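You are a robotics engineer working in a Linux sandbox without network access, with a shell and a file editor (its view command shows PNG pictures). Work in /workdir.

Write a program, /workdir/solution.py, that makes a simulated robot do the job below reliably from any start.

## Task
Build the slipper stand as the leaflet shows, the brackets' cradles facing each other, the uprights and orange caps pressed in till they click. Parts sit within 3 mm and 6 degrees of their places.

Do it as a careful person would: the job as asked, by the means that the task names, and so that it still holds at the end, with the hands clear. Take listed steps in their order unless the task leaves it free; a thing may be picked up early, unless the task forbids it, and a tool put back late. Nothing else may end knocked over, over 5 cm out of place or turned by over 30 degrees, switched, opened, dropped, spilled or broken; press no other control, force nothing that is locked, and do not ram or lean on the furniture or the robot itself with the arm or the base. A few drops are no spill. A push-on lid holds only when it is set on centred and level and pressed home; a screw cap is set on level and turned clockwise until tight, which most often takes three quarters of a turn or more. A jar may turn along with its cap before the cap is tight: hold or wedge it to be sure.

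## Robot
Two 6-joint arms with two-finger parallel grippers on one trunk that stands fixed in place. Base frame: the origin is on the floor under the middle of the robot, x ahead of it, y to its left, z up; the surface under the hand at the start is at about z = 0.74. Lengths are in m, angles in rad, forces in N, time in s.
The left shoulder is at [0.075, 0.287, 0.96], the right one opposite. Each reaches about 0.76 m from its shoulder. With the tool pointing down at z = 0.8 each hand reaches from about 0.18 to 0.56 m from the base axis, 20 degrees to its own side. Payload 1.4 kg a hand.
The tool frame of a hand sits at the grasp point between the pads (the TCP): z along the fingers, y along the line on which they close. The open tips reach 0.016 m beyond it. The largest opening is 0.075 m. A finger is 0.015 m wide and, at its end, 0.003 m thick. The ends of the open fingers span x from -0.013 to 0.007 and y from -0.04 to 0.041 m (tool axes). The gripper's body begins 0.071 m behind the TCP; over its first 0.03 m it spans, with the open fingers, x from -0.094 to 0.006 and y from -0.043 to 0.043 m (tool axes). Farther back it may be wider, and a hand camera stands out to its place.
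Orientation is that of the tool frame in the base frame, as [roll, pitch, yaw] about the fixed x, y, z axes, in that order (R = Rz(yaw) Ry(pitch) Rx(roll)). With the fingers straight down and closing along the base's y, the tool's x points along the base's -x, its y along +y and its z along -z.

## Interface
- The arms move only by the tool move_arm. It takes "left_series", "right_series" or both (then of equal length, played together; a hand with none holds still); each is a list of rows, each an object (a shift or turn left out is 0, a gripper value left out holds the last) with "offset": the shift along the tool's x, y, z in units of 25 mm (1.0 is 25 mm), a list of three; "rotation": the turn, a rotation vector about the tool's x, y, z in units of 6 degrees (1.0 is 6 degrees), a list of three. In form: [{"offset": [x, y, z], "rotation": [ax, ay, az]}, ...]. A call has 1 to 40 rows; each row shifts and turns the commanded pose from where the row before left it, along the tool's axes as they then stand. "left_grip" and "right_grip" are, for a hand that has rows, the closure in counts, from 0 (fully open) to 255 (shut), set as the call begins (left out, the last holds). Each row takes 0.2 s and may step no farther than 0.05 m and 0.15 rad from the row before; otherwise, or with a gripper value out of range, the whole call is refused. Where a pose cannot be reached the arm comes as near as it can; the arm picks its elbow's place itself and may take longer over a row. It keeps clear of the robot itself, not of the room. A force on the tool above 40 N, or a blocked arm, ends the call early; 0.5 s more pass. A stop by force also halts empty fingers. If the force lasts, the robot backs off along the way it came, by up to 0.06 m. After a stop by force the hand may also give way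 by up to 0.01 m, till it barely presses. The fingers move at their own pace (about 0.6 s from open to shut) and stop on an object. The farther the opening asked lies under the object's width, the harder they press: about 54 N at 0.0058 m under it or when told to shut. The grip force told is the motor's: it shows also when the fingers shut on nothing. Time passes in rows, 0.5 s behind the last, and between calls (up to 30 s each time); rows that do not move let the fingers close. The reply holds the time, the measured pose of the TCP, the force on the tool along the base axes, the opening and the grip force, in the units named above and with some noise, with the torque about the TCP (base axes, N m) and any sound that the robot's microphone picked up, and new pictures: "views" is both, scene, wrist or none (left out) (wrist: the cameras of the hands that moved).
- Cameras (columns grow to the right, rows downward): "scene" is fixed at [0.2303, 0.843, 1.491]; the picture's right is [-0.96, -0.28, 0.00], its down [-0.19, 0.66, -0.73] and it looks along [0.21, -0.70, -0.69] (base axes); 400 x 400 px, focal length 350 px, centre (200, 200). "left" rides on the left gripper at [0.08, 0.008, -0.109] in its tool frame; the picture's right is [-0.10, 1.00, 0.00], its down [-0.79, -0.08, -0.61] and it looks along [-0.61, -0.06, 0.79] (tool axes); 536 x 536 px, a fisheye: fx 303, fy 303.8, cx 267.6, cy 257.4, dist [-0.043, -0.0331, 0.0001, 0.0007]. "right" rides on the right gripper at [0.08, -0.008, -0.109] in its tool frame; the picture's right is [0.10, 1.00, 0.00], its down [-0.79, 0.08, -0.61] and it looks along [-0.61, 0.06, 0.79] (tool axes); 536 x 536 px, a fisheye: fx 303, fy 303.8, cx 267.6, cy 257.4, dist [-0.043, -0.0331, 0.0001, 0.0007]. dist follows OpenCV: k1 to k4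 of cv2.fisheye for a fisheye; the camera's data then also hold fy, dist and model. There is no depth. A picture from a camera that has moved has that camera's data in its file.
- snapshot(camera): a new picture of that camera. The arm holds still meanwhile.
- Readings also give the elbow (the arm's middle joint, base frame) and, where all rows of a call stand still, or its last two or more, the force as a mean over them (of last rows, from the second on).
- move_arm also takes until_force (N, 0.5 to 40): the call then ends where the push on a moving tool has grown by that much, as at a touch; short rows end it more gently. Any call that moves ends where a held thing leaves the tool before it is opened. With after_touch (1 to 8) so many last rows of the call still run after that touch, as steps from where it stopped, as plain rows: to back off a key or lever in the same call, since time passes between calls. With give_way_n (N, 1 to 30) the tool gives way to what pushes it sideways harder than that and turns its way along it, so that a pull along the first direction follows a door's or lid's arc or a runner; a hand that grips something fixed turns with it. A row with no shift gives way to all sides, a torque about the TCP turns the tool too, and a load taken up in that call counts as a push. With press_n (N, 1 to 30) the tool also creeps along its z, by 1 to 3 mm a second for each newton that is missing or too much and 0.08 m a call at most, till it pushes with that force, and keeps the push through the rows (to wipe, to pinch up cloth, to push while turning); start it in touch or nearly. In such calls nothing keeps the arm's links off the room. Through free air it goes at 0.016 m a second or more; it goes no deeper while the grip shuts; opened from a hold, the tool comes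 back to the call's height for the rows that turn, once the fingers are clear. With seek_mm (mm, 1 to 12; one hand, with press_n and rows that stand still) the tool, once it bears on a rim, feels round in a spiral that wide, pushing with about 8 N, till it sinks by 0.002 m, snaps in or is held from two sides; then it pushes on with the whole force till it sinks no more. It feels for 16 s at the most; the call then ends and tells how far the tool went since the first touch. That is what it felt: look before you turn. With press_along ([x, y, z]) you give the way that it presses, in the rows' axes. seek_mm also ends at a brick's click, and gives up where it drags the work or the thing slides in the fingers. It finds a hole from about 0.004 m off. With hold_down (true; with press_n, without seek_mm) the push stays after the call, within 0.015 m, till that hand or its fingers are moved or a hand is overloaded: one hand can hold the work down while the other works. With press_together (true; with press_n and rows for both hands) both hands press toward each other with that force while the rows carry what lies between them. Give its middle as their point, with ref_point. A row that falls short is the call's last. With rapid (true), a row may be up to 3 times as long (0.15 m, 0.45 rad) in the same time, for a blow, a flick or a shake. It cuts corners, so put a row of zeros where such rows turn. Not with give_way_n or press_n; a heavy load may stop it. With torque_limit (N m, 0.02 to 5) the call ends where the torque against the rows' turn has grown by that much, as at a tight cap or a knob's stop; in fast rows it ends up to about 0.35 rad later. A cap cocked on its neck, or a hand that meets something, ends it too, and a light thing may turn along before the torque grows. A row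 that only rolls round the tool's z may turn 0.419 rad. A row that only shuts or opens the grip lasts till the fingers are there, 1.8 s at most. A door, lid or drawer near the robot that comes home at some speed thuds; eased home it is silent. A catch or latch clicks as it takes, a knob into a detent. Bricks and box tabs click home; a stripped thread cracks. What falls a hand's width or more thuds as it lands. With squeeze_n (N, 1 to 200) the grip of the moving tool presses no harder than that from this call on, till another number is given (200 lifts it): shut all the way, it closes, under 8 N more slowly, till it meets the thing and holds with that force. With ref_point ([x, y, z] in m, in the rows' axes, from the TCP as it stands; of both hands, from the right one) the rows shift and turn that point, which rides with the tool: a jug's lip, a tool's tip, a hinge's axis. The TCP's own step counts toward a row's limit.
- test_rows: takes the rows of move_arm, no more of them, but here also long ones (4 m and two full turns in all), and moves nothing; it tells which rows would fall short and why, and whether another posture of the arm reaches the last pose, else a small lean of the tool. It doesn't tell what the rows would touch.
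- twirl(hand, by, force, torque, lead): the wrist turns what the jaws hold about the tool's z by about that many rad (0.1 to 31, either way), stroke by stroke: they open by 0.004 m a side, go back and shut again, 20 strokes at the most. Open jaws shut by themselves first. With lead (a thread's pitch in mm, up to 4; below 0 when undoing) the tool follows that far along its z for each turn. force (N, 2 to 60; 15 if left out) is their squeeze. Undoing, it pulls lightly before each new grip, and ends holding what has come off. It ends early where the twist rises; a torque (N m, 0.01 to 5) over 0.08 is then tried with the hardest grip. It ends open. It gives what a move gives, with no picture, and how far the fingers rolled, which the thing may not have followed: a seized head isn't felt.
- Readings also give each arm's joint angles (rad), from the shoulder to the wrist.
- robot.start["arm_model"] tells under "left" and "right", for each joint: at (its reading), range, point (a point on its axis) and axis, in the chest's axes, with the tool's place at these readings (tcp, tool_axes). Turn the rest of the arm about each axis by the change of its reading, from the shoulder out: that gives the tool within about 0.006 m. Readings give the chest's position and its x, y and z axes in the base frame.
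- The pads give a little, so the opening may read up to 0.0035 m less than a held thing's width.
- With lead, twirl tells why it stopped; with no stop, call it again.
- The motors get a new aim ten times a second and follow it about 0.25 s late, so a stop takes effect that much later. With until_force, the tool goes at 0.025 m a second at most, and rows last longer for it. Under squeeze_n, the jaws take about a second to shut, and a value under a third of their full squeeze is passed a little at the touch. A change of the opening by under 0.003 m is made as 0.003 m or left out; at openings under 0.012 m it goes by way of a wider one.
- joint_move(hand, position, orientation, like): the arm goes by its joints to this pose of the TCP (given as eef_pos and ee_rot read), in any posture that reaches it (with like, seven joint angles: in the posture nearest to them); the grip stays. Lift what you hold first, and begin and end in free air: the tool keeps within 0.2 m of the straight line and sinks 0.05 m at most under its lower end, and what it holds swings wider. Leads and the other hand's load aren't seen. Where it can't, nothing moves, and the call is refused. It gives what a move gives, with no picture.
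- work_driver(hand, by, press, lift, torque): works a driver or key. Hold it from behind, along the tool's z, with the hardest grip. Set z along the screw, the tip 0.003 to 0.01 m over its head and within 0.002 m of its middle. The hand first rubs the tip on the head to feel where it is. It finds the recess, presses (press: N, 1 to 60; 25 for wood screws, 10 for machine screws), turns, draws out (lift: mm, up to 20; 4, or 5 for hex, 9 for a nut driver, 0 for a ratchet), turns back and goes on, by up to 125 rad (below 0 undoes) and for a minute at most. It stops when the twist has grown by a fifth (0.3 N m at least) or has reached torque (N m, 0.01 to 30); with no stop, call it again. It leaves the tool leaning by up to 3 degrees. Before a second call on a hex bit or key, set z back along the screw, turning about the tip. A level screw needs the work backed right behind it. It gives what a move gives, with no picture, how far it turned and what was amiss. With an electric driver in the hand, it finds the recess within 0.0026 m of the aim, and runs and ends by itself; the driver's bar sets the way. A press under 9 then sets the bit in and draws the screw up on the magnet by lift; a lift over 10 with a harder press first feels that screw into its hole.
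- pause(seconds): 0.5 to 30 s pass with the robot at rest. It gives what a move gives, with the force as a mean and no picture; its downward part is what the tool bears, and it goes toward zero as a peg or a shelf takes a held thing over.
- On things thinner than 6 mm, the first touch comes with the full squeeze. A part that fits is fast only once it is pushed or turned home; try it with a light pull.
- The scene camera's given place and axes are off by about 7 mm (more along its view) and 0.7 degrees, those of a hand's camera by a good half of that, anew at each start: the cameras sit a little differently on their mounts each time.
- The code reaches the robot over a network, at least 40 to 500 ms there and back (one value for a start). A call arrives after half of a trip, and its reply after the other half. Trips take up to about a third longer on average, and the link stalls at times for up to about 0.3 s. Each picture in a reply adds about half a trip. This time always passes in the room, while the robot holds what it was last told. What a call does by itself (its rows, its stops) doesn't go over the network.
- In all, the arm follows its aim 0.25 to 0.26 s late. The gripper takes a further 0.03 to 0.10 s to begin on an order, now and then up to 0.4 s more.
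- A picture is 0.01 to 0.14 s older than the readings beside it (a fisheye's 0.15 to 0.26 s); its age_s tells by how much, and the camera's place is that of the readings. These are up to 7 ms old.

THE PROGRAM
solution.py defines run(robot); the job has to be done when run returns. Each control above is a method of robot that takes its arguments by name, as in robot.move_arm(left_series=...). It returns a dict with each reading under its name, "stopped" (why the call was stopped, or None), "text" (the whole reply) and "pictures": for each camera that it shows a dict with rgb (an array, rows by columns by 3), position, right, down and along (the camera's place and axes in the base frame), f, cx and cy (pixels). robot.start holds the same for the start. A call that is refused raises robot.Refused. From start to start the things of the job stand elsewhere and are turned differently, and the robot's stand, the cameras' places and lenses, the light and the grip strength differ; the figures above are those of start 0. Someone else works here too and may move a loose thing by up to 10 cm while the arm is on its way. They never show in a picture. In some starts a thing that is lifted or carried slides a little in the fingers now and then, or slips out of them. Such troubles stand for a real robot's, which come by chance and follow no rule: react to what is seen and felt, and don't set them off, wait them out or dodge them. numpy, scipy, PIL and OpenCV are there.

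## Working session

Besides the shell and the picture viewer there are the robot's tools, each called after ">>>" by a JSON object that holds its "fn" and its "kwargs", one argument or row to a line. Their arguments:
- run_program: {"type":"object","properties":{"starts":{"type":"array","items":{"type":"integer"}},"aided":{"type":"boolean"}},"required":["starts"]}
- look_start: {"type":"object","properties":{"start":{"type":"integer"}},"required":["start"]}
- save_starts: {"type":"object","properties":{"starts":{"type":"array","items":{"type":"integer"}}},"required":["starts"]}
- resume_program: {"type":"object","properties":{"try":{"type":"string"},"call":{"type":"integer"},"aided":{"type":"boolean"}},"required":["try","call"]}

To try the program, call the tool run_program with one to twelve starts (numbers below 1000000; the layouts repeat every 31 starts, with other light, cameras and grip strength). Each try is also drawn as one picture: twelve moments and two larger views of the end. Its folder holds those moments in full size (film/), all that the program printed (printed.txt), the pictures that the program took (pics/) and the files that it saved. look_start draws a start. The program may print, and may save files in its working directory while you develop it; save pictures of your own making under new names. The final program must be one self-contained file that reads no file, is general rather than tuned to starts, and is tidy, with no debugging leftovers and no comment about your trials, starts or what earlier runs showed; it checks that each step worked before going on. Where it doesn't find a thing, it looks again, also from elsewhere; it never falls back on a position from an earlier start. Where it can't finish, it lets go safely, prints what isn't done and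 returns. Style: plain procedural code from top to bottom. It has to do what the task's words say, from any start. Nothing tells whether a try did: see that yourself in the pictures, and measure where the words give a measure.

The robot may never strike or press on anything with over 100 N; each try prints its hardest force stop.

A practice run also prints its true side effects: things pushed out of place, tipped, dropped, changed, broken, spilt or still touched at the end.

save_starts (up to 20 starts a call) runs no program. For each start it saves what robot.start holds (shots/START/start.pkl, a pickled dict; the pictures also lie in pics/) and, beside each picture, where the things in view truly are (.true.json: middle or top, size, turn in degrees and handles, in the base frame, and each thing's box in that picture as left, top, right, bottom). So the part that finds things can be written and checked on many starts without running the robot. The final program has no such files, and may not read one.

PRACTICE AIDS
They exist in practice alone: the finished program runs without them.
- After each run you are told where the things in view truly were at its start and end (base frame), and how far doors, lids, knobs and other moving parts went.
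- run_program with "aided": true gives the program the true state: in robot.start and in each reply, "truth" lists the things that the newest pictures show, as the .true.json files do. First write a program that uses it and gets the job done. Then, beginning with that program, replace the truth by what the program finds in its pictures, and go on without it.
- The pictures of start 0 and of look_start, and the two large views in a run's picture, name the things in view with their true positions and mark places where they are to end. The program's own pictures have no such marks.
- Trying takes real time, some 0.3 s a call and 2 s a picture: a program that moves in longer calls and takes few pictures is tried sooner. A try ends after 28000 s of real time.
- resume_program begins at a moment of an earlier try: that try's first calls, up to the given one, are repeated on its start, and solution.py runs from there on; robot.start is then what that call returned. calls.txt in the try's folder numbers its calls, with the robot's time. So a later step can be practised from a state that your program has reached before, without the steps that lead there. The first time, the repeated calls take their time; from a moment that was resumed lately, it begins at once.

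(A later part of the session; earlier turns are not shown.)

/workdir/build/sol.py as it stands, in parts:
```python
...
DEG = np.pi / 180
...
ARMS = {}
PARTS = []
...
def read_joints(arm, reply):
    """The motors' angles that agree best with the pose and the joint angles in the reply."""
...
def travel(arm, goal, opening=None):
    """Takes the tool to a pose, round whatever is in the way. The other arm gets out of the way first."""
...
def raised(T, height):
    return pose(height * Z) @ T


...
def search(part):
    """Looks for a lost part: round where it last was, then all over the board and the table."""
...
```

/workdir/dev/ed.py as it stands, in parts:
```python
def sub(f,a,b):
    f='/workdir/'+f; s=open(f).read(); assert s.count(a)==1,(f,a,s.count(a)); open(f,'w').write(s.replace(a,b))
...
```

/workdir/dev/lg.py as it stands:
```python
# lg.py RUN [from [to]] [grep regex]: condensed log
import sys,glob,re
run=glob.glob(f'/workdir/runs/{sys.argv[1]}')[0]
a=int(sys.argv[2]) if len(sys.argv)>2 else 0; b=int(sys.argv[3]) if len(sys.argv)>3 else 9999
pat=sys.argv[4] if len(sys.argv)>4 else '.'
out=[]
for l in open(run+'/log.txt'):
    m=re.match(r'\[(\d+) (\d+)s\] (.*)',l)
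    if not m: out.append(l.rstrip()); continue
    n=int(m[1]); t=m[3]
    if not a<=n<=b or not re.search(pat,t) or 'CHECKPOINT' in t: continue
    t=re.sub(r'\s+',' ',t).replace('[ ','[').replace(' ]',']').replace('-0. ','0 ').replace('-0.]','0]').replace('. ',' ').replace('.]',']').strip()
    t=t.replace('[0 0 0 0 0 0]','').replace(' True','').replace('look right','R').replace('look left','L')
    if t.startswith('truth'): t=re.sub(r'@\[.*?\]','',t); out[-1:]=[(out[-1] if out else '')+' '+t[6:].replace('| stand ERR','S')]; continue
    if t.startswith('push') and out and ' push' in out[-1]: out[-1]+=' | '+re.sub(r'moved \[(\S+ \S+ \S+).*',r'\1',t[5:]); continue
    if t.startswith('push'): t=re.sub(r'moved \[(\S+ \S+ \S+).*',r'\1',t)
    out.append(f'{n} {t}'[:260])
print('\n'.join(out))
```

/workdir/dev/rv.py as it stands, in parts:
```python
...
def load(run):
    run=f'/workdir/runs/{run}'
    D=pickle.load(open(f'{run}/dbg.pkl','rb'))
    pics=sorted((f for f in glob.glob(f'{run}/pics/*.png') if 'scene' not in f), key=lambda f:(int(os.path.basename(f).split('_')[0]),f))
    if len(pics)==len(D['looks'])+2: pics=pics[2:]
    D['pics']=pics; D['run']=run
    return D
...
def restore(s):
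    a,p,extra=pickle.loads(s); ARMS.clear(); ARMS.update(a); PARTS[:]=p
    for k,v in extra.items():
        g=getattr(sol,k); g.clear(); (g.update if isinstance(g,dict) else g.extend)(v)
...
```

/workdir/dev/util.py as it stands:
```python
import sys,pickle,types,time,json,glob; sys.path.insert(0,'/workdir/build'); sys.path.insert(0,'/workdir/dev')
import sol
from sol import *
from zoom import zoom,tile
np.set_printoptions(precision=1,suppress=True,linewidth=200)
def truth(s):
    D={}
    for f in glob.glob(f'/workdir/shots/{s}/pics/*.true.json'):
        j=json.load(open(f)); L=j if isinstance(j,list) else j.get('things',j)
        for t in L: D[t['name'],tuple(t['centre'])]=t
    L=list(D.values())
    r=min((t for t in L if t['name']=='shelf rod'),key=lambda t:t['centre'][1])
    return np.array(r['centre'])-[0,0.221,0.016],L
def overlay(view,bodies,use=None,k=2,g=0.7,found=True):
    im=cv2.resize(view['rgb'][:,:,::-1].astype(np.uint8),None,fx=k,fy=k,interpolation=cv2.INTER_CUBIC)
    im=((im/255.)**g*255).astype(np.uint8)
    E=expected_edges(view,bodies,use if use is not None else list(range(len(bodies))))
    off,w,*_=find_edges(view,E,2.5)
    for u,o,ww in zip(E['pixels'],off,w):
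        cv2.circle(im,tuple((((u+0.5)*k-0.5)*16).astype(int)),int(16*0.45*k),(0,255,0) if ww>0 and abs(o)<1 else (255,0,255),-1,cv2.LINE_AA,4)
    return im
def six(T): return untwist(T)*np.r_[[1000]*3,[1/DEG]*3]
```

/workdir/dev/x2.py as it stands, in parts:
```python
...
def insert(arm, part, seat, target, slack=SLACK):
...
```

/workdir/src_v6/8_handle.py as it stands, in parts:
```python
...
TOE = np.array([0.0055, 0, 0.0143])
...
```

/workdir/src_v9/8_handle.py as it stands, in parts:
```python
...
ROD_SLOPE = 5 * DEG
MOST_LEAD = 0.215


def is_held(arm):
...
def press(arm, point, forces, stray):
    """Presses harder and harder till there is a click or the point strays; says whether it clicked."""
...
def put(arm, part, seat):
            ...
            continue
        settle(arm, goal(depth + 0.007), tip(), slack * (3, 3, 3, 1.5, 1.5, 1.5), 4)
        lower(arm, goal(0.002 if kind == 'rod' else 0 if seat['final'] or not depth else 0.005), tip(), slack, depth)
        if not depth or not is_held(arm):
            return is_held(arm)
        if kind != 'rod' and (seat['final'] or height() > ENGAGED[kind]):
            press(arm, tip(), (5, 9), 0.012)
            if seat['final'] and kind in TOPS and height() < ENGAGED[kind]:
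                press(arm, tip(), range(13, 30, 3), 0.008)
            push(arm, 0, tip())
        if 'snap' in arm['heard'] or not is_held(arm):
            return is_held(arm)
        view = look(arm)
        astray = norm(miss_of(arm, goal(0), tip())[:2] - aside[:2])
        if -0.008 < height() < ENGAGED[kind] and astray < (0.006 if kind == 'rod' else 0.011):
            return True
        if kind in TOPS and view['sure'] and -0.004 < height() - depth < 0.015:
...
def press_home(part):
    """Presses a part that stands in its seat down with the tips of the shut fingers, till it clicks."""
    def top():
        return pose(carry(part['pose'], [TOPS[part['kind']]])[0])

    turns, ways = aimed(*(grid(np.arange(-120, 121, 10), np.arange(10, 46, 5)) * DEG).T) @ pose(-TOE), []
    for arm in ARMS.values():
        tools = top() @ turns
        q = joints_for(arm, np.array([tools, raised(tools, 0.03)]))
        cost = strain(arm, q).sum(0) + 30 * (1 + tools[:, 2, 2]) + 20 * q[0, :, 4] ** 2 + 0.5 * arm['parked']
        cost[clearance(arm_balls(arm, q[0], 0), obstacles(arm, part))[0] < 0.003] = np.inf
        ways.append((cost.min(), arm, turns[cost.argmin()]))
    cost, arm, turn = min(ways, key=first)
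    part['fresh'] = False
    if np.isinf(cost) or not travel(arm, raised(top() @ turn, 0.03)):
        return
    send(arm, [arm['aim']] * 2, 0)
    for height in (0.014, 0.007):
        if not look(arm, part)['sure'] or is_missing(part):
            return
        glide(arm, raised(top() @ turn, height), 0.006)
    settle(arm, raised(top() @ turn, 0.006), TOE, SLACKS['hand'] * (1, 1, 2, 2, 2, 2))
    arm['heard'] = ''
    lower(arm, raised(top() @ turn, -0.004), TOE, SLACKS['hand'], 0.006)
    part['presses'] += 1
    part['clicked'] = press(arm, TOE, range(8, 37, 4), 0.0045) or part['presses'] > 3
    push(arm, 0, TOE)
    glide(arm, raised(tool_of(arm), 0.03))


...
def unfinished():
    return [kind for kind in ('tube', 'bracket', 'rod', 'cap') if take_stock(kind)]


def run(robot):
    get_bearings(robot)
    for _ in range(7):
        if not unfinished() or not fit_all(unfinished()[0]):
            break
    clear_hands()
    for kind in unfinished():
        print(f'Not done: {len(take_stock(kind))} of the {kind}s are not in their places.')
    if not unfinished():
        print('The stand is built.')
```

```bash
cd /workdir && python - <<'E'
import sys; sys.path.insert(0,'dev')
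from ed import sub
f='src/8_handle.py'
sub(f,"np.arange(10, 46, 5)) * DEG","np.arange(10, 61, 5)) * DEG")
sub(f,"""    part['fresh'] = False
    if np.isinf(cost) or not travel(arm, raised(top() @ turn, 0.03)):""","""    part.update(fresh=False, presses=part['presses'] + 1, clicked=part['presses'] >= MOST_PRESSES)
    if np.isinf(cost) or not travel(arm, raised(top() @ turn, 0.03)):""")
sub(f,"""    part['presses'] += 1
    part['clicked'] = press(arm, TOE, range(8, 37, 4), 0.0045) or part['presses'] > 3
""","""    part['clicked'] |= press(arm, TOE, (8, 12, 16, 19, 21, 23, 26, 30), 0.0045)
""")
sub(f,'''    """Presses a part that stands in its seat down with the tips of the shut fingers, till it clicks."""''',
'''    """Presses a part that stands in its seat down with the tips of the shut fingers, till it clicks.
    After several tries without a click the work goes on as if there had been one."""''')
sub(f,"MOST_LEAD = 0.215\n","MOST_LEAD = 0.215\nMOST_PRESSES = 4\n")
sub(f,"range(13, 30, 3)","range(13, 26, 3)")
sub(f,"""    if not unfinished():
        print('The stand is built.')""","""    unheard = [part['kind'] for part in PARTS if part['done'] and part['presses'] > MOST_PRESSES]
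    for kind in unheard:
        print(f'Not sure: one {kind} is in its place, but may not have clicked.')
    if not unfinished() and not unheard:
        print('The stand is built.')""")
E
python dev/lg.py 022_start1007 50 330 'push|PRESS|PLAN|PUT|LOST|INSPECT|TEXT|lower|PICK|MOVED|feel' | cut -c1-250
```

```text
50 push 13 -1 -0.3 -0.6 | 16 -1.5 1.3 -0.2 | 19 -0.8 -0.9 -2.3 | 22 0.1 -0.2 -0.8 | 25 -1.6 0 -4 | 28! moved  F [-1.3 -2.1 24.2] w 0.0116
54 PRESS False
55 push 0 7.3 0.9 9.6
56 PUT
57 push 0 6.3 6.8 21.9
60 MOVED tube2 fresh
60 PLAN tube2 left cost 11.3 grasp [0 1 33 105 125 -19] to [126 151 101 0 0 70] final cpu 0
64 PICK False w 0.0302
64 MOVED tube2
64 PLAN tube2 right cost 14.3 grasp [-2 1 2 23 128 -11] to [126 151 101 0 0 70] final cpu 0
69 INSPECT tube2 [([127, 151, 128, 0, 0, 10, 7, -7, 0], 16.5), ([127, 151, 130, 0, 0, -10, -7, 7, 0], 15.5)]
69 PLAN tube2 left cost 11.3 grasp [1 -1 33 -146 84 26] to [126 151 101 0 0 -130] final cpu 0
82 PICK w 0.0119
98 lower (12.4 -1.0 -32.8) (13.0 -0.7 -33.3) (0.4 2.3 -34.4) (-2.1 2.7 -34.0) (-7.6 3.9 -32.8) (-9.3 3.7 -32.7) (-9.0 3.8 -32.7) (-8.1 4.0 -32.3) (-7.4 4.8 -32.3) end [-7.4 4.8 -32.3 1.3 2.2 6.5] F [-1.6 -0.2 7.8]
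99 push 5 1.3 -0.4 0.2 | 9 0.3 0.7 0.4
100 PRESS False
101 push 0 -0.2 0.6 -1.3
102 feel [-0.7 -0.7 -11.7]
112 lower (-1.9 -0.0 -21.5) (-1.0 -1.0 -19.6) (-0.3 0.1 -19.2) (-0.5 0.4 -19.2) end [-0.5 0.4 -19.2 0.2 0 3.3] F [-4.3 1.7 2.4]
113 push 5 -0.1 -0.8 0.6 | 9 0 0.4 -0.4
114 PRESS False
115 push 0 -0.7 0.5 -0.5
116 feel [-0.6 0.1 2.1]
126 lower (1.3 -1.1 -25.6) (-7.8 2.3 -27.2) (-7.3 1.8 -26.2) (-0.0 2.0 -22.8) (3.5 -0.4 -20.1) (-2.6 0.1 -19.6) (-4.1 -1.2 -19.7) end [-4.1 -1.2 -19.7 -0.3 -0.6 3.7] F [-5.5 2.1 -0.9]
127 push 5 0.2 -0.4 0.2 | 9 -0.2 -1.2 0.2
128 PRESS False
129 push 0 -0.2 2 -0.7
130 feel [-0.3 0 1.2]
140 lower (1.0 -1.6 -26.5) (-4.4 2.1 -23.6) (-2.2 1.4 -21.5) (-0.5 0.8 -21.0) (-0.5 0.5 -21.3) (0.1 -0.5 -20.0) (0.2 -1.3 -19.8) (-1.4 -1.5 -19.3) end [-1.4 -1.5 -19.3 -0.7 -1.5 1.6] F [-6.2 3.5 1.6]
141 push 5 1.2 0.8 0.1 | 9 0 -1 0.1
142 PRESS False
143 push 0 -0.6 1 -1
144 feel [-0.3 0 1.7]
159 lower (3.2 -0.9 -24.1) (-1.8 0.6 -24.3) (-1.2 1.5 -20.9) (-1.9 -0.8 -21.7) (-1.8 -1.0 -20.9) (-1.9 -0.5 -21.1) (-2.0 -0.4 -20.9) (-2.0 -0.0 -21.1) (-2.1 -0.7 -21.1) end [-2.1 -0.7 -21.1 -0.2 -1.2 0.8] F [-0.1 1.4 8.3]
160 push 5 1.1 1.1 0 | 9 -0.2 -0.4 0.2
161 PRESS False
162 push 0 -0.9 -0.2 -0.9
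163 feel [-0.3 0 0]
174 lower (-4.0 1.4 -27.3) (-1.8 0.8 -21.7) (-1.7 0.7 -21.6) (-1.7 1.0 -21.7) (-3.9 0.2 -21.4) (-3.7 1.1 -21.4) (-3.8 1.2 -21.5) (-3.8 1.0 -21.5) end [-3.8 1 -21.5 0.5 0 0.4] F [5.7 -0.6 9.5]
175 push 5 0.1 -0.3 0 | 9 0.3 0.1 0.2
176 PRESS False
177 push 0 -0.3 2 -1.1
199 lower (-0.6 0.2 -27.9) (1.7 -0.5 -22.9) (2.4 -0.7 -22.9) (-2.2 1.5 -27.1) (-1.6 1.0 -26.2) (2.4 -0.8 -19.1) (-1.0 0.3 -16.9) (-3.6 1.2 -12.4) (-4.0 1.8 -12.4) (-4.1 2.1 -12.5) (-6.6 3.1 -11.3) (-13.7 4.4 -8.6) (-20.6 5.9 -5.3) (-28.4 6.5 -0.8) (-
200 push 5 2.4 0 -0.2 | 9 -27.1 8 -31.6
201 PRESS False
202 push 13 -49.1 16.8 -44.9
202 PRESS False
203 push 0 -0.4 0.7 -0.7
220 lower (0.3 1.0 -24.0) (-2.1 1.2 -22.8) (-1.7 0.5 -22.5) (1.4 -0.1 -20.3) (-0.1 -0.1 -18.5) (0.2 -0.5 -14.4) (-1.5 0.1 -10.5) (-2.6 0.1 -5.3) (-0.5 -0.5 3.2) end [-0.5 -0.5 3.2 -0.5 -1.6 0] F [-1.1 0.1 1.2]
221 push 5 -18.6 5.9 -23.3
221 PRESS False
222 push 13 -38.9 12.2 -42.4
222 PRESS False
223 push 0 -0.1 0.8 -0.4
238 lower (2.7 -1.7 -19.5) (1.2 -1.0 -18.6) (1.4 -0.6 -12.8) (-1.5 0.2 -9.5) (-4.2 1.2 -7.1) (-6.4 1.7 -2.2) (-9.3 2.8 0.4) (-9.5 2.8 6.2) end [-9.5 2.8 6.2 0 -0.8 -1.2] F [0.3 0.5 1.7]
239 push 5 -21 6.1 -18.1
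239 PRESS False
240 push 13 -45 12.6 -40.1
240 PRESS False
241 push 0 -0.4 0.8 -0.8
257 lower (-0.3 0.1 -25.2) (-0.7 0.4 -24.9) (1.4 -0.2 -21.0) (0.4 -1.1 -17.9) (0.3 -1.5 -14.8) (-1.3 -0.8 -10.5) (-0.3 -1.1 -3.4) (-1.3 -1.1 1.9) end [-1.3 -1.1 1.9 -0.4 -1.8 -1.6] F [-2.9 0.6 -0.2]
258 push 5 -16 5 -17.8
258 PRESS False
259 push 13 -30.9 7.7 -40.5
259 PRESS False
260 push 0 -0.4 0.7 -0.6
262 PUT False
275 lower (2.2 -1.7 -13.6) (1.6 -1.6 -8.3) (0.4 -0.6 -4.6) (2.7 -2.2 2.1) end [2.7 -2.2 2.1 -1.5 -2.7 0.5] F [-0.8 -0.1 0]
276 PUT
277 push 0 -0.1 -0.5 -0.4
280 MOVED tube2
280 PLAN tube2 right cost 13.8 grasp [2 1 2 147 40 -69] to [126 152 101 0 0 -160] final cpu 2
284 LOST tube2
284 PICK_OUT 2 cpu 3 tube2 [-106, 182, 36, 8, -4, 4, 5, 9, -1];
284 INSPECT tube2 [([-102, 182, 31, -9, 4, -1, -4, -9, 1], 0.9)]
284 PLAN tube4 right cost 13.9 grasp [-2 1 2 23 128 -11] to [126 152 101 0 0 70] final cpu 2
297 PICK w 0.0116
312 lower (2.4 2.5 -22.2) (2.9 3.3 -20.1) (-0.0 -0.7 -17.3) (-0.8 -1.5 -17.4) (-1.4 -1.9 -17.8) (-1.7 -1.8 -17.6) (-1.8 -1.7 -17.6) end [-1.8 -1.7 -17.6 0.2 0.3 -0.7] F [-4.2 -4.9 6.1]
313 push 5 -7 -4.6 -16.2 | 9 -0.3 1 -0.6
314 PRESS False
315 TEXT move_arm heard: snap
315 push 13 -0.1 -0.4 -4.1
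315 PRESS
316 push 0 2 -1.4 1.7
316 PUT
317 push 0 1 -0.5 0.3
320 MOVED tube4 clicked fresh
320 PLAN tube2 right cost 13.3 grasp [-2 -1 2 -161 -28 -58] to [-64 153 101 0 0 110] final cpu 0
326 INSPECT tube2 [([-107, 182, 35, 8, -4, 4, 5, 9, 0], 79.6), ([-107, 182, 35, -8, 4, -4, -5, -9, 0], 44.2)]
326 PLAN tube2 right cost 13.3 grasp [-2 -1 2 -155 -41 -56] to [-64 153 101 0 0 100] final cpu 0
```

```bash
cd /workdir && python dev/lg.py 022_start1007 0 104 | cut -c1-260
```

```text
4 travel left 8s miss [-0.1 -1.3 3.5] q [-42 15 101 67 -20 82] w 0.0302
5 L 0.99 jump [28.8 -6.9 2.8] stand [0.3 -0.1 0.1]
6 travel left 5s miss [0.7 -1.5 0.6] q [-11 29 92 67 -8 53] w 0.0302
7 L 0.93 jump [9 -7.6 2.8] stand [-0.1 0.1 0]
8 travel left 3s miss [1.9 -0.1 0] q [-23 30 99 62 0 2] w 0.0302
9 L 0.92 jump [0.4 1.5 -0.5] stand [-0.1 0.2 0]
11 travel right 10s miss [0.6 1 2.2] q [-14 12 104 67 -20 80] w 0.0302
12 R 0.90 jump [-2.3 -12.4 -5.5] stand [-0.1 -0.3 0]
13 travel right 7s miss [-0.4 -0.7 0.9] q [3 11 106 69 2 -35] w 0.0302
14 R 0.81 jump [1.2 0.8 1] stand [-0.1 0 0]
15 travel right 5s miss [-0.4 -0.7 1.7] q [19 30 86 66 16 -79] w 0.0302
16 R 0.89 jump [2.8 -3.7 2] stand [0 0 0]
16 PICK_OUT 3 cpu 10 bracket10 [35, -275, 1, 0, 0, 10, 0, -10, 0]; bracket11 [105, -456, 1, 0, -10, 0, 0, 0, 10]; cap12 [-114, -372, 16, 0, 0, 10, 0, 10, 0]; cap13 [-125, -285, 19, 0, 0, 10, 0, 10, 0]; cap14 [-49, -370, 15, 0, 0, 10, 0, 10, 0]; cap15 [-38, -41
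16 PLAN tube2 right cost 13.6 grasp [-2 1 17 24 138 -9] to [125 150 101 0 0 70] final cpu 1
18 travel right 24s miss [2.4 -2.5 4.2] q [-3 -9 141 8 8 15] w 0.0302
19 R 0.95 jump [-1.4 -0.2 -1.2] stand [0 0.2 0] | tube2 90/90 [0 0 -0.2 -0.1 0 0]
21 R 0.95 jump [-0.1 0.2 -0.7] stand [0 0.2 0] | tube2 105/105 [0 0 1.1 0 0 0]
22 settle [1.2 0 -0.7 0.1 -0.6 -0.1] -> [1.2 0 -0.7 0.1 -0.6 -0.1] n 0 None
23 settle [3.1 -0.7 -6.3 0.1 -0.6 -0.1] -> [0.6 -0.6 0.7 0.1 -0.6 -0.1] n 1 None
25 R 0.96 jump [-0.2 0 -0.5] stand [0 0.1 0] | tube2 44/44 [0.2 0.6 0 -0.3 0.1 0]
26 PICK w 0.0116
27 R 0.93 jump [-0.5 -0.4 -0.1] stand [0 0 0] | tube2 60/62 [-0.4 0 -0.4 0.1 0 -0.1]
29 travel right 11s miss [-3.1 -3.3 -10] q [46 63 29 44 -3 2] w 0.0116
30 R 0.86 jump [-0.8 -4.6 -6.6] stand [0.6 -0.1 0] | tube2 49/50 [0.2 0.1 0.2 -0.1 0 0.1]
32 R 0.91 jump [-0.4 0.1 1.3] stand [-0.1 -0.5 0] | tube2 46/48 [-0.1 0 -0.1 0.1 0 0]
35 settle [1.8 2.8 7.1 1.1 -0.7 0.2] -> [-0.1 -0.6 1.7 0.3 0 -0.4] n 3 None
47 lower (1.0 0.1 -22.8) (2.0 0.8 -19.3) (0.6 0.5 -19.5) (0.5 -0.0 -10.6) (0.3 -0.0 -4.5) (-0.2 -0.6 -4.4) (0.1 -0.4 -3.3) (0.0 -0.6 -1.8) (-0.9 -2.2 -3.5) (-0.5 -1.9 -1.4) (-0.7 -2.2 -1.6) (-2.7 -3.8 -0.9) end [-2.7 -3.8 -0.9 1.1 0 -1.6] F [-6.3 -7.9 6.6]
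48 push 5 1.4 0.2 0.8 | 9 -1.3 -0.7 -0.9
49 PRESS False
50 push 13 -1 -0.3 -0.6 | 16 -1.5 1.3 -0.2 | 19 -0.8 -0.9 -2.3 | 22 0.1 -0.2 -0.8 | 25 -1.6 0 -4 | 28! moved  F [-1.3 -2.1 24.2] w 0.0116
54 PRESS False
55 push 0 7.3 0.9 9.6
56 R 0.89 jump [-3.7 -3.9 0] stand [-0.2 0.1 -0.2] | tube2 38/39 [0.4 0.1 0.4 -0.1 0 0.1]
56 PUT
57 push 0 6.3 6.8 21.9
60 R 0.80 jump [-2.9 -2.4 -1.4] stand [0.1 1.3 -0.1] | tube2 63/70 [0.5 0.9 0.1 0.3 0.3 -0.1]
60 MOVED tube2 fresh
60 PLAN tube2 left cost 11.3 grasp [0 1 33 105 125 -19] to [126 151 101 0 0 70] final cpu 0
63 travel left 18s miss [1.6 2.3 -0.2] q [-18 32 68 60 -3 0] w 0.0302
64 L 0.92 jump [-1.1 -3.2 -1.3] stand [0.1 0.1 0] | tube2 12/25 [0.2 -0.1 0.2 0.2 0 0]
64 PICK False w 0.0302
64 MOVED tube2
64 PLAN tube2 right cost 14.3 grasp [-2 1 2 23 128 -11] to [126 151 101 0 0 70] final cpu 0
65 travel left 6s miss [-1.9 -2.2 5] q [0 19 100 57 29 -97] w 0.0302
66 L 0.96 jump [-0.6 -0.1 0.1] stand [-0.1 0.4 0]
68 travel left 11s miss [-0.4 1.2 2.8] q [-35 20 90 72 -20 88] w 0.0302
69 L 0.97 jump [0.5 -0.4 0.1] stand [0 0.1 0]
69 INSPECT tube2 [([127, 151, 128, 0, 0, 10, 7, -7, 0], 16.5), ([127, 151, 130, 0, 0, -10, -7, 7, 0], 15.5)]
69 PLAN tube2 left cost 11.3 grasp [1 -1 33 -146 84 26] to [126 151 101 0 0 -130] final cpu 0
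70 travel left 6s miss [1.9 -1.7 -0.6] q [-18 32 68 61 0 3] w 0.0302
71 L 0.93 jump [-1.2 0.2 -0.7] stand [0.1 0.1 0] | tube2 50/55 [0.1 0.2 -0.3 0 0 0]
73 L 0.90 jump [0 -0.3 -0.6] stand [0 0 0] | tube2 67/69 [0 0.1 -0.3 -0.1 0 0]
75 settle [1.4 0.1 -3.1 0.3 -0.1 -0.1] -> [0.7 -0.1 0.7 0.1 -0.3 -0.1] n 1 None
79 settle [1.7 -0.4 -5.2 0.1 -0.3 -0.1] -> [-0.6 -0.7 2.4 -0.3 -0.5 -0.4] n 4 None
81 L 0.91 jump [0 -0.1 0.3] stand [0 0.1 0] | tube2 38/47 [0.1 0.5 -0.4 -0.2 0 0]
82 PICK w 0.0119
83 L 0.93 jump [-0.3 -0.8 0.3] stand [0.1 0.4 0] | tube2 41/48 [0 -0.3 0 0.1 0 0]
84 travel left 2s miss [3.2 0.5 -5.3] q [-19 35 70 57 -5 -8] w 0.0119
85 L 0.98 jump [0 0.2 -0.4] stand [0.1 0.1 0] | tube2 39/49 
87 L 0.96 jump [-0.3 0.3 -0.4] stand [0 0.1 0] | tube2 37/47 [0 -0.1 0 0 0 0]
89 settle [-6.4 0.7 -17.3 0.1 1.5 -0.1] -> [-29.4 2.8 -15.5 1.3 5.2 -0.8] n 2 None
98 lower (12.4 -1.0 -32.8) (13.0 -0.7 -33.3) (0.4 2.3 -34.4) (-2.1 2.7 -34.0) (-7.6 3.9 -32.8) (-9.3 3.7 -32.7) (-9.0 3.8 -32.7) (-8.1 4.0 -32.3) (-7.4 4.8 -32.3) end [-7.4 4.8 -32.3 1.3 2.2 6.5] F [-1.6 -0.2 7.8]
99 push 5 1.3 -0.4 0.2 | 9 0.3 0.7 0.4
100 PRESS False
101 push 0 -0.2 0.6 -1.3
102 L 0.88 jump [-0.3 -1.1 0.2] stand [0.1 0.3 0] | tube2 22/31 
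102 feel [-0.7 -0.7 -11.7]
104 L 0.90 jump [0 0.2 0] stand [0 0 0] | tube2 24/33 [-0.1 0.2 -0.3 -0.1 0 0]
```

```bash
cd /workdir && sed -n '52,62p' runs/022_start1007/calls.txt | cut -c1-300; cat dev/dbg.py | head -70; cat dev/rv.py
```

```text
52 108.9 s move_arm
53 109.9 s move_arm
54 110.8 s move_arm
55 112.7 s move_arm
56 112.8 s snapshot
57 114.0 s move_arm
58 115.4 s move_arm
59 117.6 s move_arm
60 117.7 s snapshot
61 126.9 s move_arm
62 129.2 s move_arm


# ================================================================ DEV ONLY
import copy, pickle, time, functools, traceback
np.set_printoptions(precision=1, suppress=True, linewidth=220)
DBG = dict(n=0, t=0.0, looks=[], calls=[], checks={})
def six(T): return untwist(T) * np.r_[[1000] * 3, [1 / DEG] * 3]
def mm(v): return np.asarray(v) * np.r_[[1000] * 3, [1 / DEG] * 3][:len(v)]
LOG = []
def say(*a): LOG.append(' '.join(['[%d %.0fs]' % (DBG['n'], DBG['t'])] + [str(x) for x in a]))
def snapshot_state():
    robots = {h: a.pop('robot') for h, a in ARMS.items()}
    extra = {k: globals()[k] for k in ('SEATS', 'VIEWS', 'HOME') if k in globals() and k != 'VIEWS'}
    s = pickle.dumps((ARMS, PARTS, extra))
    for h, r in robots.items(): ARMS[h]['robot'] = r
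    return s
def restore_state(s, robot):
    a, p, extra = pickle.loads(s)
    ARMS.clear(); ARMS.update(a); PARTS[:] = p
    for k, v in extra.items():
        g = globals()[k]; g.clear(); (g.update if isinstance(g, dict) else g.extend)(v)
    for arm in ARMS.values(): arm['robot'] = robot
def checkpoint(name):
    DBG['checks'][name] = (DBG['n'], snapshot_state()); say('CHECKPOINT', name)
class Proxy:
    def __init__(s, r): s.r = r; s.start = r.start; s.Refused = r.Refused
    def __getattr__(s, name):
        def call(**k):
            rep = getattr(s.r, name)(**k); DBG['n'] += 1; DBG['t'] = rep.get('time_s', DBG['t'])
            DBG['calls'].append((DBG['n'], name, {a: b for a, b in rep.items() if a not in ('pictures',)},
                                 {h: (a['aim'].copy(), a['sense'].copy()) for h, a in ARMS.items()}))
            if 'truth' in rep: DBG['truth'] = rep['truth']
            tail = [l for l in rep['text'].split('\n') if l and not l.startswith(('left_', 'right_', 'time_s', 'chest', 'left joints', 'right joints', 'stops so far'))]
            if name != 'snapshot' and tail: say('TEXT', name, ' / '.join(tail)[:300])
            return rep
        return call
def wrap(name):
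    def deco(f):
        old = globals()[name]; globals()[name] = functools.partial(f, old); return f
    return deco
@wrap('locate')
def _locate(old, arm, view, watched=()):
    DBG['looks'].append((DBG['n'], arm['hand'], snapshot_state(), [p['number'] for p in watched]))
    ps = [PARTS[0]] + [p for p in PARTS[1:] if p['pose'] is not None and (p['arm'] is arm or any(p is w for w in watched))]
    was = [(p['pose'] if p['arm'] is None else p['hold']).copy() for p in ps]
    before = tool_of(arm); ok = old(arm, view, watched)
    def diff(a, b): return mm(np.r_[b[:3, 3] - a[:3, 3], untwist(b @ inv(a))[3:]])
    say('look', arm['hand'], ok, '%.2f' % view['share'], 'jump', -mm(miss_of(arm, before, np.zeros(3)))[:3], 'stand', diff(was[0], ps[0]['pose'])[[0, 1, 5]],
        *['| %s%d %d/%d %s' % (p['kind'], p['number'], p['seen'][1], p['seen'][0], diff(w, p['pose'] if p['arm'] is None else p['hold'])) for p, w in zip(ps[1:], was[1:])])
    return ok
def dump():
    pickle.dump(DBG, open('dbg.pkl', 'wb')); open('log.txt', 'w').write('\n'.join(LOG) + '\n')
def truth_of(name):
    b = DBG.get('board')
    return [(mm(np.array(t['centre']) - b), t['yaw'], t['tilt']) for t in DBG.get('truth', []) if name in t['name']]
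# review looks of a run
import sys; sys.path.insert(0,'/workdir/dev')
from util import *
from PIL import Image
import os
def load(run):
    run=f'/workdir/runs/{run}'
    D=pickle.load(open(f'{run}/dbg.pkl','rb'))
    pics=sorted((f for f in glob.glob(f'{run}/pics/*.png') if 'scene' not in f), key=lambda f:(int(os.path.basename(f).split('_')[0]),f))
    if len(pics)==len(D['looks'])+2: pics=pics[2:]
    D['pics']=pics; D['run']=run
    return D
def picture(f):
    j=json.load(open(f[:-4]+'.json')); j['rgb']=np.array(Image.open(f).convert('RGB')); return j
def restore(s):
    a,p,extra=pickle.loads(s); ARMS.clear(); ARMS.update(a); PARTS[:]=p
    for k,v in extra.items():
        g=getattr(sol,k); g.clear(); (g.update if isinstance(g,dict) else g.extend)(v)
def upgrade():
    for p in PARTS:
        p.setdefault('ghost',None); p.setdefault('losses',0)
        if 'firm' not in p: p['firm']=p['done'] or p['kind'] in('tube','rod') and p['pose'] is not None and p['arm'] is None and p['hold'] is None
def at(D,n,do=True,hand=None):
    """n: call number, or (None,k) for the k-th look"""
    k=n[1] if isinstance(n,tuple) else [i for i,l in enumerate(D['looks']) if l[0]==n and hand in (None,l[1])][0]
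    _,hand,s,w=D['looks'][k]; restore(s); upgrade(); f=D['pics'][k]; assert hand in f,(f,hand)
    v=new_view(picture(f)); arm=ARMS[hand]
    if do: v['sure']=locate(arm,v,[PARTS[i-1] for i in w])
    else: v['camera']=camera_of(arm,arm['q'])
    return arm,v
def crop(v,im,p,r,k):
    u=project(v,carry(inv(v['camera']),[p]))[0]; u=np.clip(u,r,536-r).astype(int)
    return im[(u[1]-r)*k:(u[1]+r)*k,(u[0]-r)*k:(u[0]+r)*k]
def plain(v,k,g=0.7):
    im=cv2.resize(v['rgb'][:,:,::-1].astype(np.uint8),None,fx=k,fy=k,interpolation=cv2.INTER_CUBIC)
    return ((im/255.)**g*255).astype(np.uint8)
def wire(v,im,shape,T,k,col=(0,255,0)):
    eye=carry(inv(T),[v['camera'][:3,3]])[0]
    for s in shape:
        front=s['planes'][:,:3]@eye+s['planes'][:,3]>0
        for a,b,f,g in s['edges']:
            if (front[f] or front[g]) and (front[f]!=front[g] or s['planes'][f,:3]@s['planes'][g,:3]<0.5):
                P=carry(T,np.linspace(s['corners'][a],s['corners'][b],max(2,int(norm(s['corners'][a]-s['corners'][b])/0.0015))))
                way=unit(P-v['camera'][:3,3]); d=cast([(shape,T)],v['camera'][:3,3],way)[0]
                P=P[d>norm(P-v['camera'][:3,3],axis=1)-0.0005]
                for u in project(v,carry(inv(v['camera']),P)): cv2.circle(im,tuple((((u+0.5)*k-0.5)*16).astype(int)),14,col,-1,cv2.LINE_AA,4)
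    return im
```

```bash
cd /workdir && cat > dev/aims.py <<'E'
from rv import *
D=load(sys.argv[1]); a,b=int(sys.argv[2]),int(sys.argv[3]); hand=sys.argv[4]
restore([l for l in D['looks'] if l[0]<=a][-1][2]); arm=ARMS[hand]
print('lag table',arm['lag']*1000)
C=D['calls']
for i,(n,name,rep,aims) in enumerate(C[:-1]):
    if a<=n<=b:
        aim=C[i+1][3][hand][0]; m=read_joints(arm,rep)
        print(n,name[:4],'aim',(aim*1000).round(),'motor',(m*1000).round(),'lag',((aim-m)*1000).round(),'tcp',(np.array(rep[hand+'_eef_pos'])*1000).round(1),'F',rep[hand+'_ft_force'])
E
cd dev; python aims.py 022_start1007 44 60 right
```

```text
lag table [[-11.3 -43.1   5.3 -30.8 -18.2 -16.1]
 [ 10.4   4.4  20.1  10.9  17.2  15.7]]
44 move aim [ 814. 1156.  646.  618.  -73.   32.] motor [ 809. 1120.  620.  659.  -64.   15.] lag [  5.  36.  26. -42.  -9.  16.] tcp [492.9 170.1 886.2] F [-7.1, -7.7, 4.4]
45 move aim [ 814. 1165.  646.  612.  -73.   34.] motor [ 809. 1134.  600.  672.  -62.   16.] lag [  5.  32.  46. -60. -10.  17.] tcp [493.  170.3 883.9] F [-3.3, -4.1, 4.8]
46 move aim [ 814. 1174.  646.  607.  -73.   35.] motor [ 809. 1136.  595.  674.  -62.   16.] lag [  5.  38.  51. -67. -10.  19.] tcp [493.2 170.6 883.7] F [-0.7, -2.1, 6.4]
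47 move aim [ 814. 1184.  646.  601.  -73.   37.] motor [ 808. 1143.  588.  669.  -63.   19.] lag [  6.  41.  57. -68.  -9.  19.] tcp [494.7 171.6 883. ] F [-6.3, -7.9, 6.6]
48 move aim [ 806. 1183.  629.  741.  -67.   19.] motor [ 804. 1147.  579.  679.  -64.   18.] lag [ 2. 36. 50. 63. -3.  1.] tcp [496.  169.5 883.1] F [-3.5, -3.9, 5.6]
49 move aim [ 805. 1217.  638.  792.  -72.   20.] motor [ 804. 1152.  572.  690.  -65.   18.] lag [  1.  65.  65. 102.  -7.   2.] tcp [495.1 168.3 880.8] F [-4.2, -5.1, 7.4]
50 move aim [ 806. 1252.  649.  845.  -76.   21.] motor [ 805. 1152.  578.  691.  -67.   17.] lag [  1. 100.  71. 154.  -9.   3.] tcp [493.5 168.1 878.8] F [-1.5, -1.1, 13.1]
51 move aim [ 807. 1272.  668.  878.  -79.   21.] motor [ 807. 1153.  579.  691.  -66.   18.] lag [ -0. 120.  88. 187. -12.   2.] tcp [492.3 168.7 877.4] F [-2.8, -2.6, 15.0]
52 move aim [ 811. 1295.  682.  912.  -80.   23.] motor [ 808. 1161.  572.  698.  -69.   19.] lag [  3. 134. 110. 214. -12.   4.] tcp [491.  168.8 874.5] F [-0.7, -1.0, 18.4]
53 move aim [ 811. 1325.  687.  950.  -82.   23.] motor [ 808. 1173.  553.  711.  -70.   19.] lag [  3. 152. 134. 239. -13.   4.] tcp [491.1 168.5 872.8] F [-1.0, -1.3, 21.8]
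54 move aim [ 810. 1359.  680.  994.  -84.   22.] motor [ 808. 1185.  543.  717.  -71.   18.] lag [  2. 174. 137. 277. -13.   4.] tcp [490.1 168.9 868.5] F [-1.3, -2.1, 24.2]
55 move aim [ 807. 1157.  549.  699.  -70.   17.] motor [ 804. 1199.  459.  747.  -63.   18.] lag [  3. -42.  89. -48.  -7.  -0.] tcp [498.7 171.4 886.7] F [-1.6, -0.8, -0.7]Traceback (most recent call last):
  File "/workdir/dev/aims.py", line 8, in <module>
    aim=C[i+1][3][hand][0]; m=read_joints(arm,rep)
                              ~~~~~~~~~~~^^^^^^^^^
  File "/workdir/build/sol.py", line 532, in read_joints
    told = (np.array(reply[arm['hand'] + '_joint angles']) - UPRIGHT)[JOINTS] * arm['signs']
                     ~~~~~^^^^^^^^^^^^^^^^^^^^^^^^^^^^^^^
KeyError: 'right_joint angles'
```

```bash
cd /workdir/dev && sed -i "s/    if a<=n<=b:/    if a<=n<=b and name!='snapshot':/" aims.py && python aims.py 022_start1007 53 60 right; echo; python aims.py 022_start1010 598 620 left;  python lg.py 022_start1010 590 632 | cut -c1-200
```

```text
lag table [[-11.3 -43.1   5.3 -30.8 -18.2 -16.1]
 [ 10.4   4.4  20.1  10.9  17.2  15.7]]
53 move aim [ 811. 1325.  687.  950.  -82.   23.] motor [ 808. 1173.  553.  711.  -70.   19.] lag [  3. 152. 134. 239. -13.   4.] tcp [491.1 168.5 872.8] F [-1.0, -1.3, 21.8]
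54 move aim [ 810. 1359.  680.  994.  -84.   22.] motor [ 808. 1185.  543.  717.  -71.   18.] lag [  2. 174. 137. 277. -13.   4.] tcp [490.1 168.9 868.5] F [-1.3, -2.1, 24.2]
55 move aim [ 807. 1157.  549.  699.  -70.   17.] motor [ 804. 1199.  459.  747.  -63.   18.] lag [  3. -42.  89. -48.  -7.  -0.] tcp [498.7 171.4 886.7] F [-1.6, -0.8, -0.7]
57 move aim [ 802. 1183.  467.  740.  -62.   17.] motor [ 802. 1201.  396.  754.  -63.   17.] lag [  0. -19.  71. -14.   0.   0.] tcp [505.4 176.5 908.7] F [-3.5, -2.7, -1.0]
58 move aim [ 802. 1183.  467.  740.  -62.   17.] motor [ 802. 1232.  401.  782.  -63.   17.] lag [ -0. -50.  66. -43.   0.   0.] tcp [499.4 170.4 883.5] F [1.7, 2.8, 0.4]
59 move aim [ 800. 1063.  476.  860.  -65.   15.] motor [ 801. 1122.  353.  908.  -63.   17.] lag [ -0. -58. 124. -47.  -2.  -2.] tcp [490.3 159.6 953.9] F [-2.2, -1.7, -0.2]

lag table [[ -2.5 -46.7  -5.8 -37.2 -20.4 -18.4]
 [ 11.9   4.5  24.9   1.3  20.6  20.4]]
598 move aim [-236.  973.  360. 1117.   16.  -24.] motor [-234. 1023.  344. 1089.   16.    9.] lag [ -2. -50.  16.  28.   0. -33.] tcp [634.6 160.9 992.1] F [2.4, 0.1, -2.3]
599 move aim [-236. 1035.  330. 1117.   16.  -46.] motor [-234. 1021.  353. 1084.   11.  -12.] lag [ -2.  14. -23.  34.   4. -34.] tcp [634.8 160.8 990.8] F [1.6, -0.1, -0.2]
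600 move aim [-236. 1040.  320. 1117.   35.  -46.] motor [-234. 1023.  347. 1096.   11.  -19.] lag [ -2.  17. -27.  21.  24. -26.] tcp [632.7 161.  990.3] F [-1.9, 2.0, -2.6]
601 move aim [-236. 1056.  294. 1117.   42.  -46.] motor [-234. 1061.  290. 1141.   12.  -21.] lag [ -2.  -5.   4. -24.  30. -25.] tcp [630.1 161.5 982.9] F [0.4, 1.9, -1.6]
602 move aim [-236. 1074.  294. 1117.   42.  -46.] motor [-234. 1048.  305. 1119.   17.  -31.] lag [ -2.  27. -11.  -2.  25. -14.] tcp [632.7 159.5 987.8] F [-0.5, 0.7, 0.2]
603 move aim [-236. 1091.  265. 1117.   42.   -6.] motor [-234. 1073.  258. 1141.   25.  -27.] lag [ -2.  18.   7. -24.  17.  20.] tcp [633.  158.1 987. ] F [-1.1, 0.3, 1.3]
604 move aim [-236. 1099.  265. 1097.   42.   25.] motor [-233. 1099.  244. 1138.   29.    3.] lag [ -2.  -0.  21. -41.  13.  22.] tcp [635.7 158.5 977.1] F [-0.5, 0.7, 0.6]
605 move aim [-236. 1112.  265. 1097.   42.   26.] motor [-233. 1039.  320. 1052.   31.   10.] lag [ -2.  73. -55.  46.  11.  16.] tcp [644.8 156.3 995.9] F [-1.3, 0.1, 6.7]
606 move aim [-236.  990.  265. 1142.   42.   39.] motor [-234. 1036.  281. 1126.   31.   19.] lag [ -2. -45. -17.  16.  11.  20.] tcp [ 632.9  159.4 1001.9] F [0.4, -0.2, -1.7]
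607 move aim [-236. 1049.  265. 1083.   42.   46.] motor [-233.  983.  304. 1091.   31.   28.] lag [ -2.  66. -39.  -7.  11.  19.] tcp [ 635.8  159.2 1028.7] F [-1.8, 0.7, 1.4]
608 move aim [-236. 1049.  335. 1083.   42.    5.] motor [-234. 1019.  354. 1059.   32.   21.] lag [ -2.  30. -19.  24.  10. -16.] tcp [639.2 157.9 994.3] F [-1.5, 1.8, -1.5]
609 move aim [-236. 1049.  335. 1102.   42.   45.] motor [-234. 1024.  344. 1080.   31.   26.] lag [-2. 25. -9. 21. 11. 19.] tcp [635.8 158.7 992.4] F [-0.8, 1.5, 0.0]
610 move aim [-236. 1049.  373. 1102.   42.   53.] motor [-234. 1043.  344. 1103.   31.   32.] lag [-2.  7. 29. -1. 11. 20.] tcp [631.7 159.8 979. ] F [-4.1, 2.1, -2.6]
611 move aim [-236. 1058.  373. 1102.   42.   53.] motor [-234. 1074.  312. 1136.   32.   37.] lag [ -2. -16.  61. -34.  10.  15.] tcp [628.8 160.9 968.7] F [-3.2, 0.8, 1.7]
613 move aim [-228. 1044.  242. 1185.   30.   37.] motor [-229. 1082.  232. 1204.   32.   37.] lag [  1. -38.  10. -19.  -1.   0.] tcp [623.5 164.9 983.3] F [0.5, -0.3, -1.5]
615 move aim [-228. 1125.  242. 1132.    1.   37.] motor [-229. 1050.  290. 1121.   21.   37.] lag [  1.  75. -47.  11. -20.   0.] tcp [635.  164.  991.4] F [-1.3, 0.2, 3.8]
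616 move aim [-230. 1049.  340. 1065.    4.   37.] motor [-230. 1049.  340. 1065.    4.   37.] lag [-0. -0. -0. -0.  0. -0.] tcp [642.  164.7 981.7] F [-3.3, 0.1, -1.8]
617 join aim [-230. 1049.  340. 1065.    4.   37.] motor [-231. 1030.  368. 1049.    5.   38.] lag [  1.  19. -28.  16.  -1.  -1.] tcp [641.9 164.2 984.6] F [-2.1, 1.5, -0.3]
618 move aim [-230. 1062.  412. 1090.   29.   18.] motor [-232. 1039.  391. 1049.    8.   37.] lag [  2.  23.  20.  41.  21. -19.] tcp [639.4 163.6 971.4] F [-1.8, 0.8, 2.9]
619 move aim [-230. 1062.  424. 1108.   29.   12.] motor [-231. 1036.  421. 1049.    9.   37.] lag [  1.  26.   3.  59.  20. -24.] tcp [635.2 164.9 962.4] F [4.0, -0.4, 6.6]
620 move aim [-230.  986.  456. 1108.   29.   -8.] motor [-229. 1009.  410. 1089.    9.   21.] lag [ -2. -24.  46.  19.  20. -29.] tcp [628.  167.5 976.8] F [-1.0, 1.8, -0.4]
591 L False 0.49 jump [0 0 0] stand [0 0 0] | cap15 16/21 
592 travel left 4s miss [10.4 -3.7 14.5] q [-13 61 16 64 2 3] w 0.0219
593 L False 0.52 jump [0 0 0] stand [0 0 0] | cap15 16/21 
594 L 0.62 jump [3.8 -0.6 -1.3] stand [-3.6 1.1 1.2] | cap15 25/29 [0.3 -0.1 0.4 0 0 0]
594 settle [0.3 0 3.4 0.1 -1.4 1.8] -> [0.3 0 3.4 0.1 -1.4 1.8] n 0 None
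611 lower (-13.7 1.9 -26.2) (-1.8 -0.2 -16.0) (-1.1 -1.5 -18.1) (0.8 -1.6 -14.2) (0.9 -1.7 -14.7) (3.2 -2.1 -14.2) (6.7 -2.9 -6.1) (3.8 -0.7 -12.3) (3.6 1.0 -11.6) (1.1 0.5 -1.0) (-9.8 3.2 -22.0) (2.5
611 push 5! moved  F [-3.2 0.8 1.7] w 0.0225
611 PRESS False
611 push 13! moved  F [-3.2 0.8 1.7] w 0.0225
611 PRESS False
611 push 0! moved  F [-3.2 0.8 1.7] w 0.0225
612 L 0.82 jump [-1.5 -2.2 17.3] stand [-3.2 0.3 1.6] | cap15 21/30 [0.1 0 0.1 0 0 0]
612 feel [-0.4 0.2 0.1]
614 L 0.83 jump [4.1 -2.2 13.4] stand [-0.1 0.3 0] | cap15 29/34 [0 -0.2 0 0 0 0]
616 TEXT move_arm stopped in row 2 (left hand): the arm was blocked; the commanded pose is now the measured one
616 RESYNC left [2 110 -7 67 -9 0]
619 settle [11.6 0.2 -18.3 -0.9 -2.8 2] -> [-2.2 -0.7 2.1 -1.8 -1.7 1.2] n 5 None
630 lower (5.3 -3.8 -28.3) (4.0 -4.2 -22.6) (3.9 -4.3 -22.7) (1.9 -4.8 -23.0) (-7.6 -4.5 -23.6) (-2.0 -4.4 -21.7) (1.2 -4.1 -20.5) (2.0 -4.3 -19.8) (-4.0 1.0 -19.2) (-2.0 1.2 -19.6) (-2.0 1.2 -20.1) e
631 push 5 -0.8 2.7 -1.2 | 9 0.1 -0.2 -0.8
632 PRESS False
```

```bash
cd /workdir && cat > dev/elbow.py <<'E'
import glob,re,collections,numpy as np
rows=[]
for f in sorted(glob.glob('/workdir/runs/01[6-9]*/log.txt')+glob.glob('/workdir/runs/02*/log.txt')):
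    cur=None; plan=None
    txt=re.sub(r'\n(?!\[)',' ',open(f).read())
    for l in txt.split('\n'):
        m=re.match(r'\[(\d+) (\d+)s\] (.*)',l)
        if not m: continue
        t=m[3].strip()
        if t.startswith('PLAN'): plan=t
        if t.startswith('PICK True') and plan: cur=dict(run=f.split('/')[-2],n=int(m[1]),kind=re.match(r'PLAN ([a-z]+)',plan)[1],final='final' in plan,cost=float(re.search(r'cost (\S+)',plan)[1]),q2=None,low=0,snap=False,blocked=0)
        if cur is None: continue
        if t.startswith('travel') and ' w 0.0' in t and cur['low']==0:
            q=[int(x) for x in re.search(r'q \[(.*?)\]',t)[1].split()]; cur['q2']=q[2]
        if t.startswith('lower'): cur['low']+=1
        if 'snap' in t: cur['snap']=True
        if 'blocked' in t: cur['blocked']+=1
        if t.startswith('PUT'):
            cur['ok']='True' in t; cur['calls']=int(m[1])-cur['n']
            if cur['q2'] is not None and cur['low']: rows.append(cur)
            cur=None
for kind in('tube','cap','bracket','rod'):
    for lo,hi in((0,30),(30,35),(35,40),(40,46),(46,55),(55,70),(70,180)):
        R=[r for r in rows if r['kind']==kind and r['final'] and lo<=r['q2']<hi]
        if R: print(kind,lo,hi,'n',len(R),'tries %.2f'%np.mean([r['low'] for r in R]),'ok %.2f'%np.mean([r['ok'] for r in R]),'snap %.2f'%np.mean([r['snap'] for r in R]),'blocked',sum(r['blocked']>0 for r in R),'calls %.0f'%np.mean([r['calls'] for r in R]))
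print([(r['run'],r['n'],r['kind'],r['q2'],r['low'],r['cost']) for r in rows if r['q2']<36])
E
python dev/elbow.py
```

```text
tube 0 30 n 1 tries 1.00 ok 1.00 snap 0.00 blocked 0 calls 30
tube 30 35 n 6 tries 1.33 ok 1.00 snap 1.00 blocked 0 calls 31
tube 35 40 n 12 tries 1.33 ok 1.00 snap 0.67 blocked 0 calls 28
tube 40 46 n 12 tries 1.25 ok 1.00 snap 0.92 blocked 0 calls 25
tube 46 55 n 29 tries 1.24 ok 0.97 snap 0.90 blocked 3 calls 25
tube 55 70 n 65 tries 1.09 ok 1.00 snap 0.92 blocked 0 calls 23
tube 70 180 n 68 tries 1.21 ok 0.99 snap 0.87 blocked 0 calls 25
cap 35 40 n 3 tries 2.67 ok 1.00 snap 0.33 blocked 1 calls 45
cap 40 46 n 7 tries 1.00 ok 1.00 snap 1.00 blocked 0 calls 21
cap 46 55 n 18 tries 1.06 ok 1.00 snap 0.67 blocked 0 calls 21
cap 55 70 n 65 tries 1.00 ok 1.00 snap 0.85 blocked 0 calls 19
cap 70 180 n 62 tries 1.35 ok 0.97 snap 0.77 blocked 4 calls 25
bracket 40 46 n 4 tries 1.25 ok 1.00 snap 0.00 blocked 0 calls 20
bracket 46 55 n 21 tries 1.00 ok 1.00 snap 0.00 blocked 0 calls 19
bracket 55 70 n 25 tries 1.00 ok 1.00 snap 0.00 blocked 0 calls 19
bracket 70 180 n 38 tries 1.03 ok 1.00 snap 0.00 blocked 0 calls 19
rod 46 55 n 14 tries 1.07 ok 1.00 snap 0.00 blocked 0 calls 15
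rod 55 70 n 84 tries 1.01 ok 1.00 snap 0.00 blocked 0 calls 14
rod 70 180 n 74 tries 1.12 ok 0.99 snap 0.00 blocked 0 calls 15
[('016_start15', 27, 'tube', 35, 1, 13.5), ('017_start15', 28, 'tube', 35, 1, 13.5), ('018_start30', 29, 'tube', 35, 1, 15.0), ('020_start15', 29, 'tube', 35, 1, 13.5), ('020_start17', 29, 'tube', 30, 1, 14.0), ('021_start10', 105, 'tube', 34, 2, 16.0), ('021_start17', 29, 'tube', 32, 1, 13.9), ('022_start1002', 74, 'tube', 34, 2, 15.5), ('022_start1003', 123, 'tube', 35, 1, 13.5), ('022_start1007', 26, 'tube', 29, 1, 13.6), ('022_start1009', 29, 'tube', 30, 1, 14.0), ('022_start1012', 31, 'tube', 34, 1, 15.1)]
```

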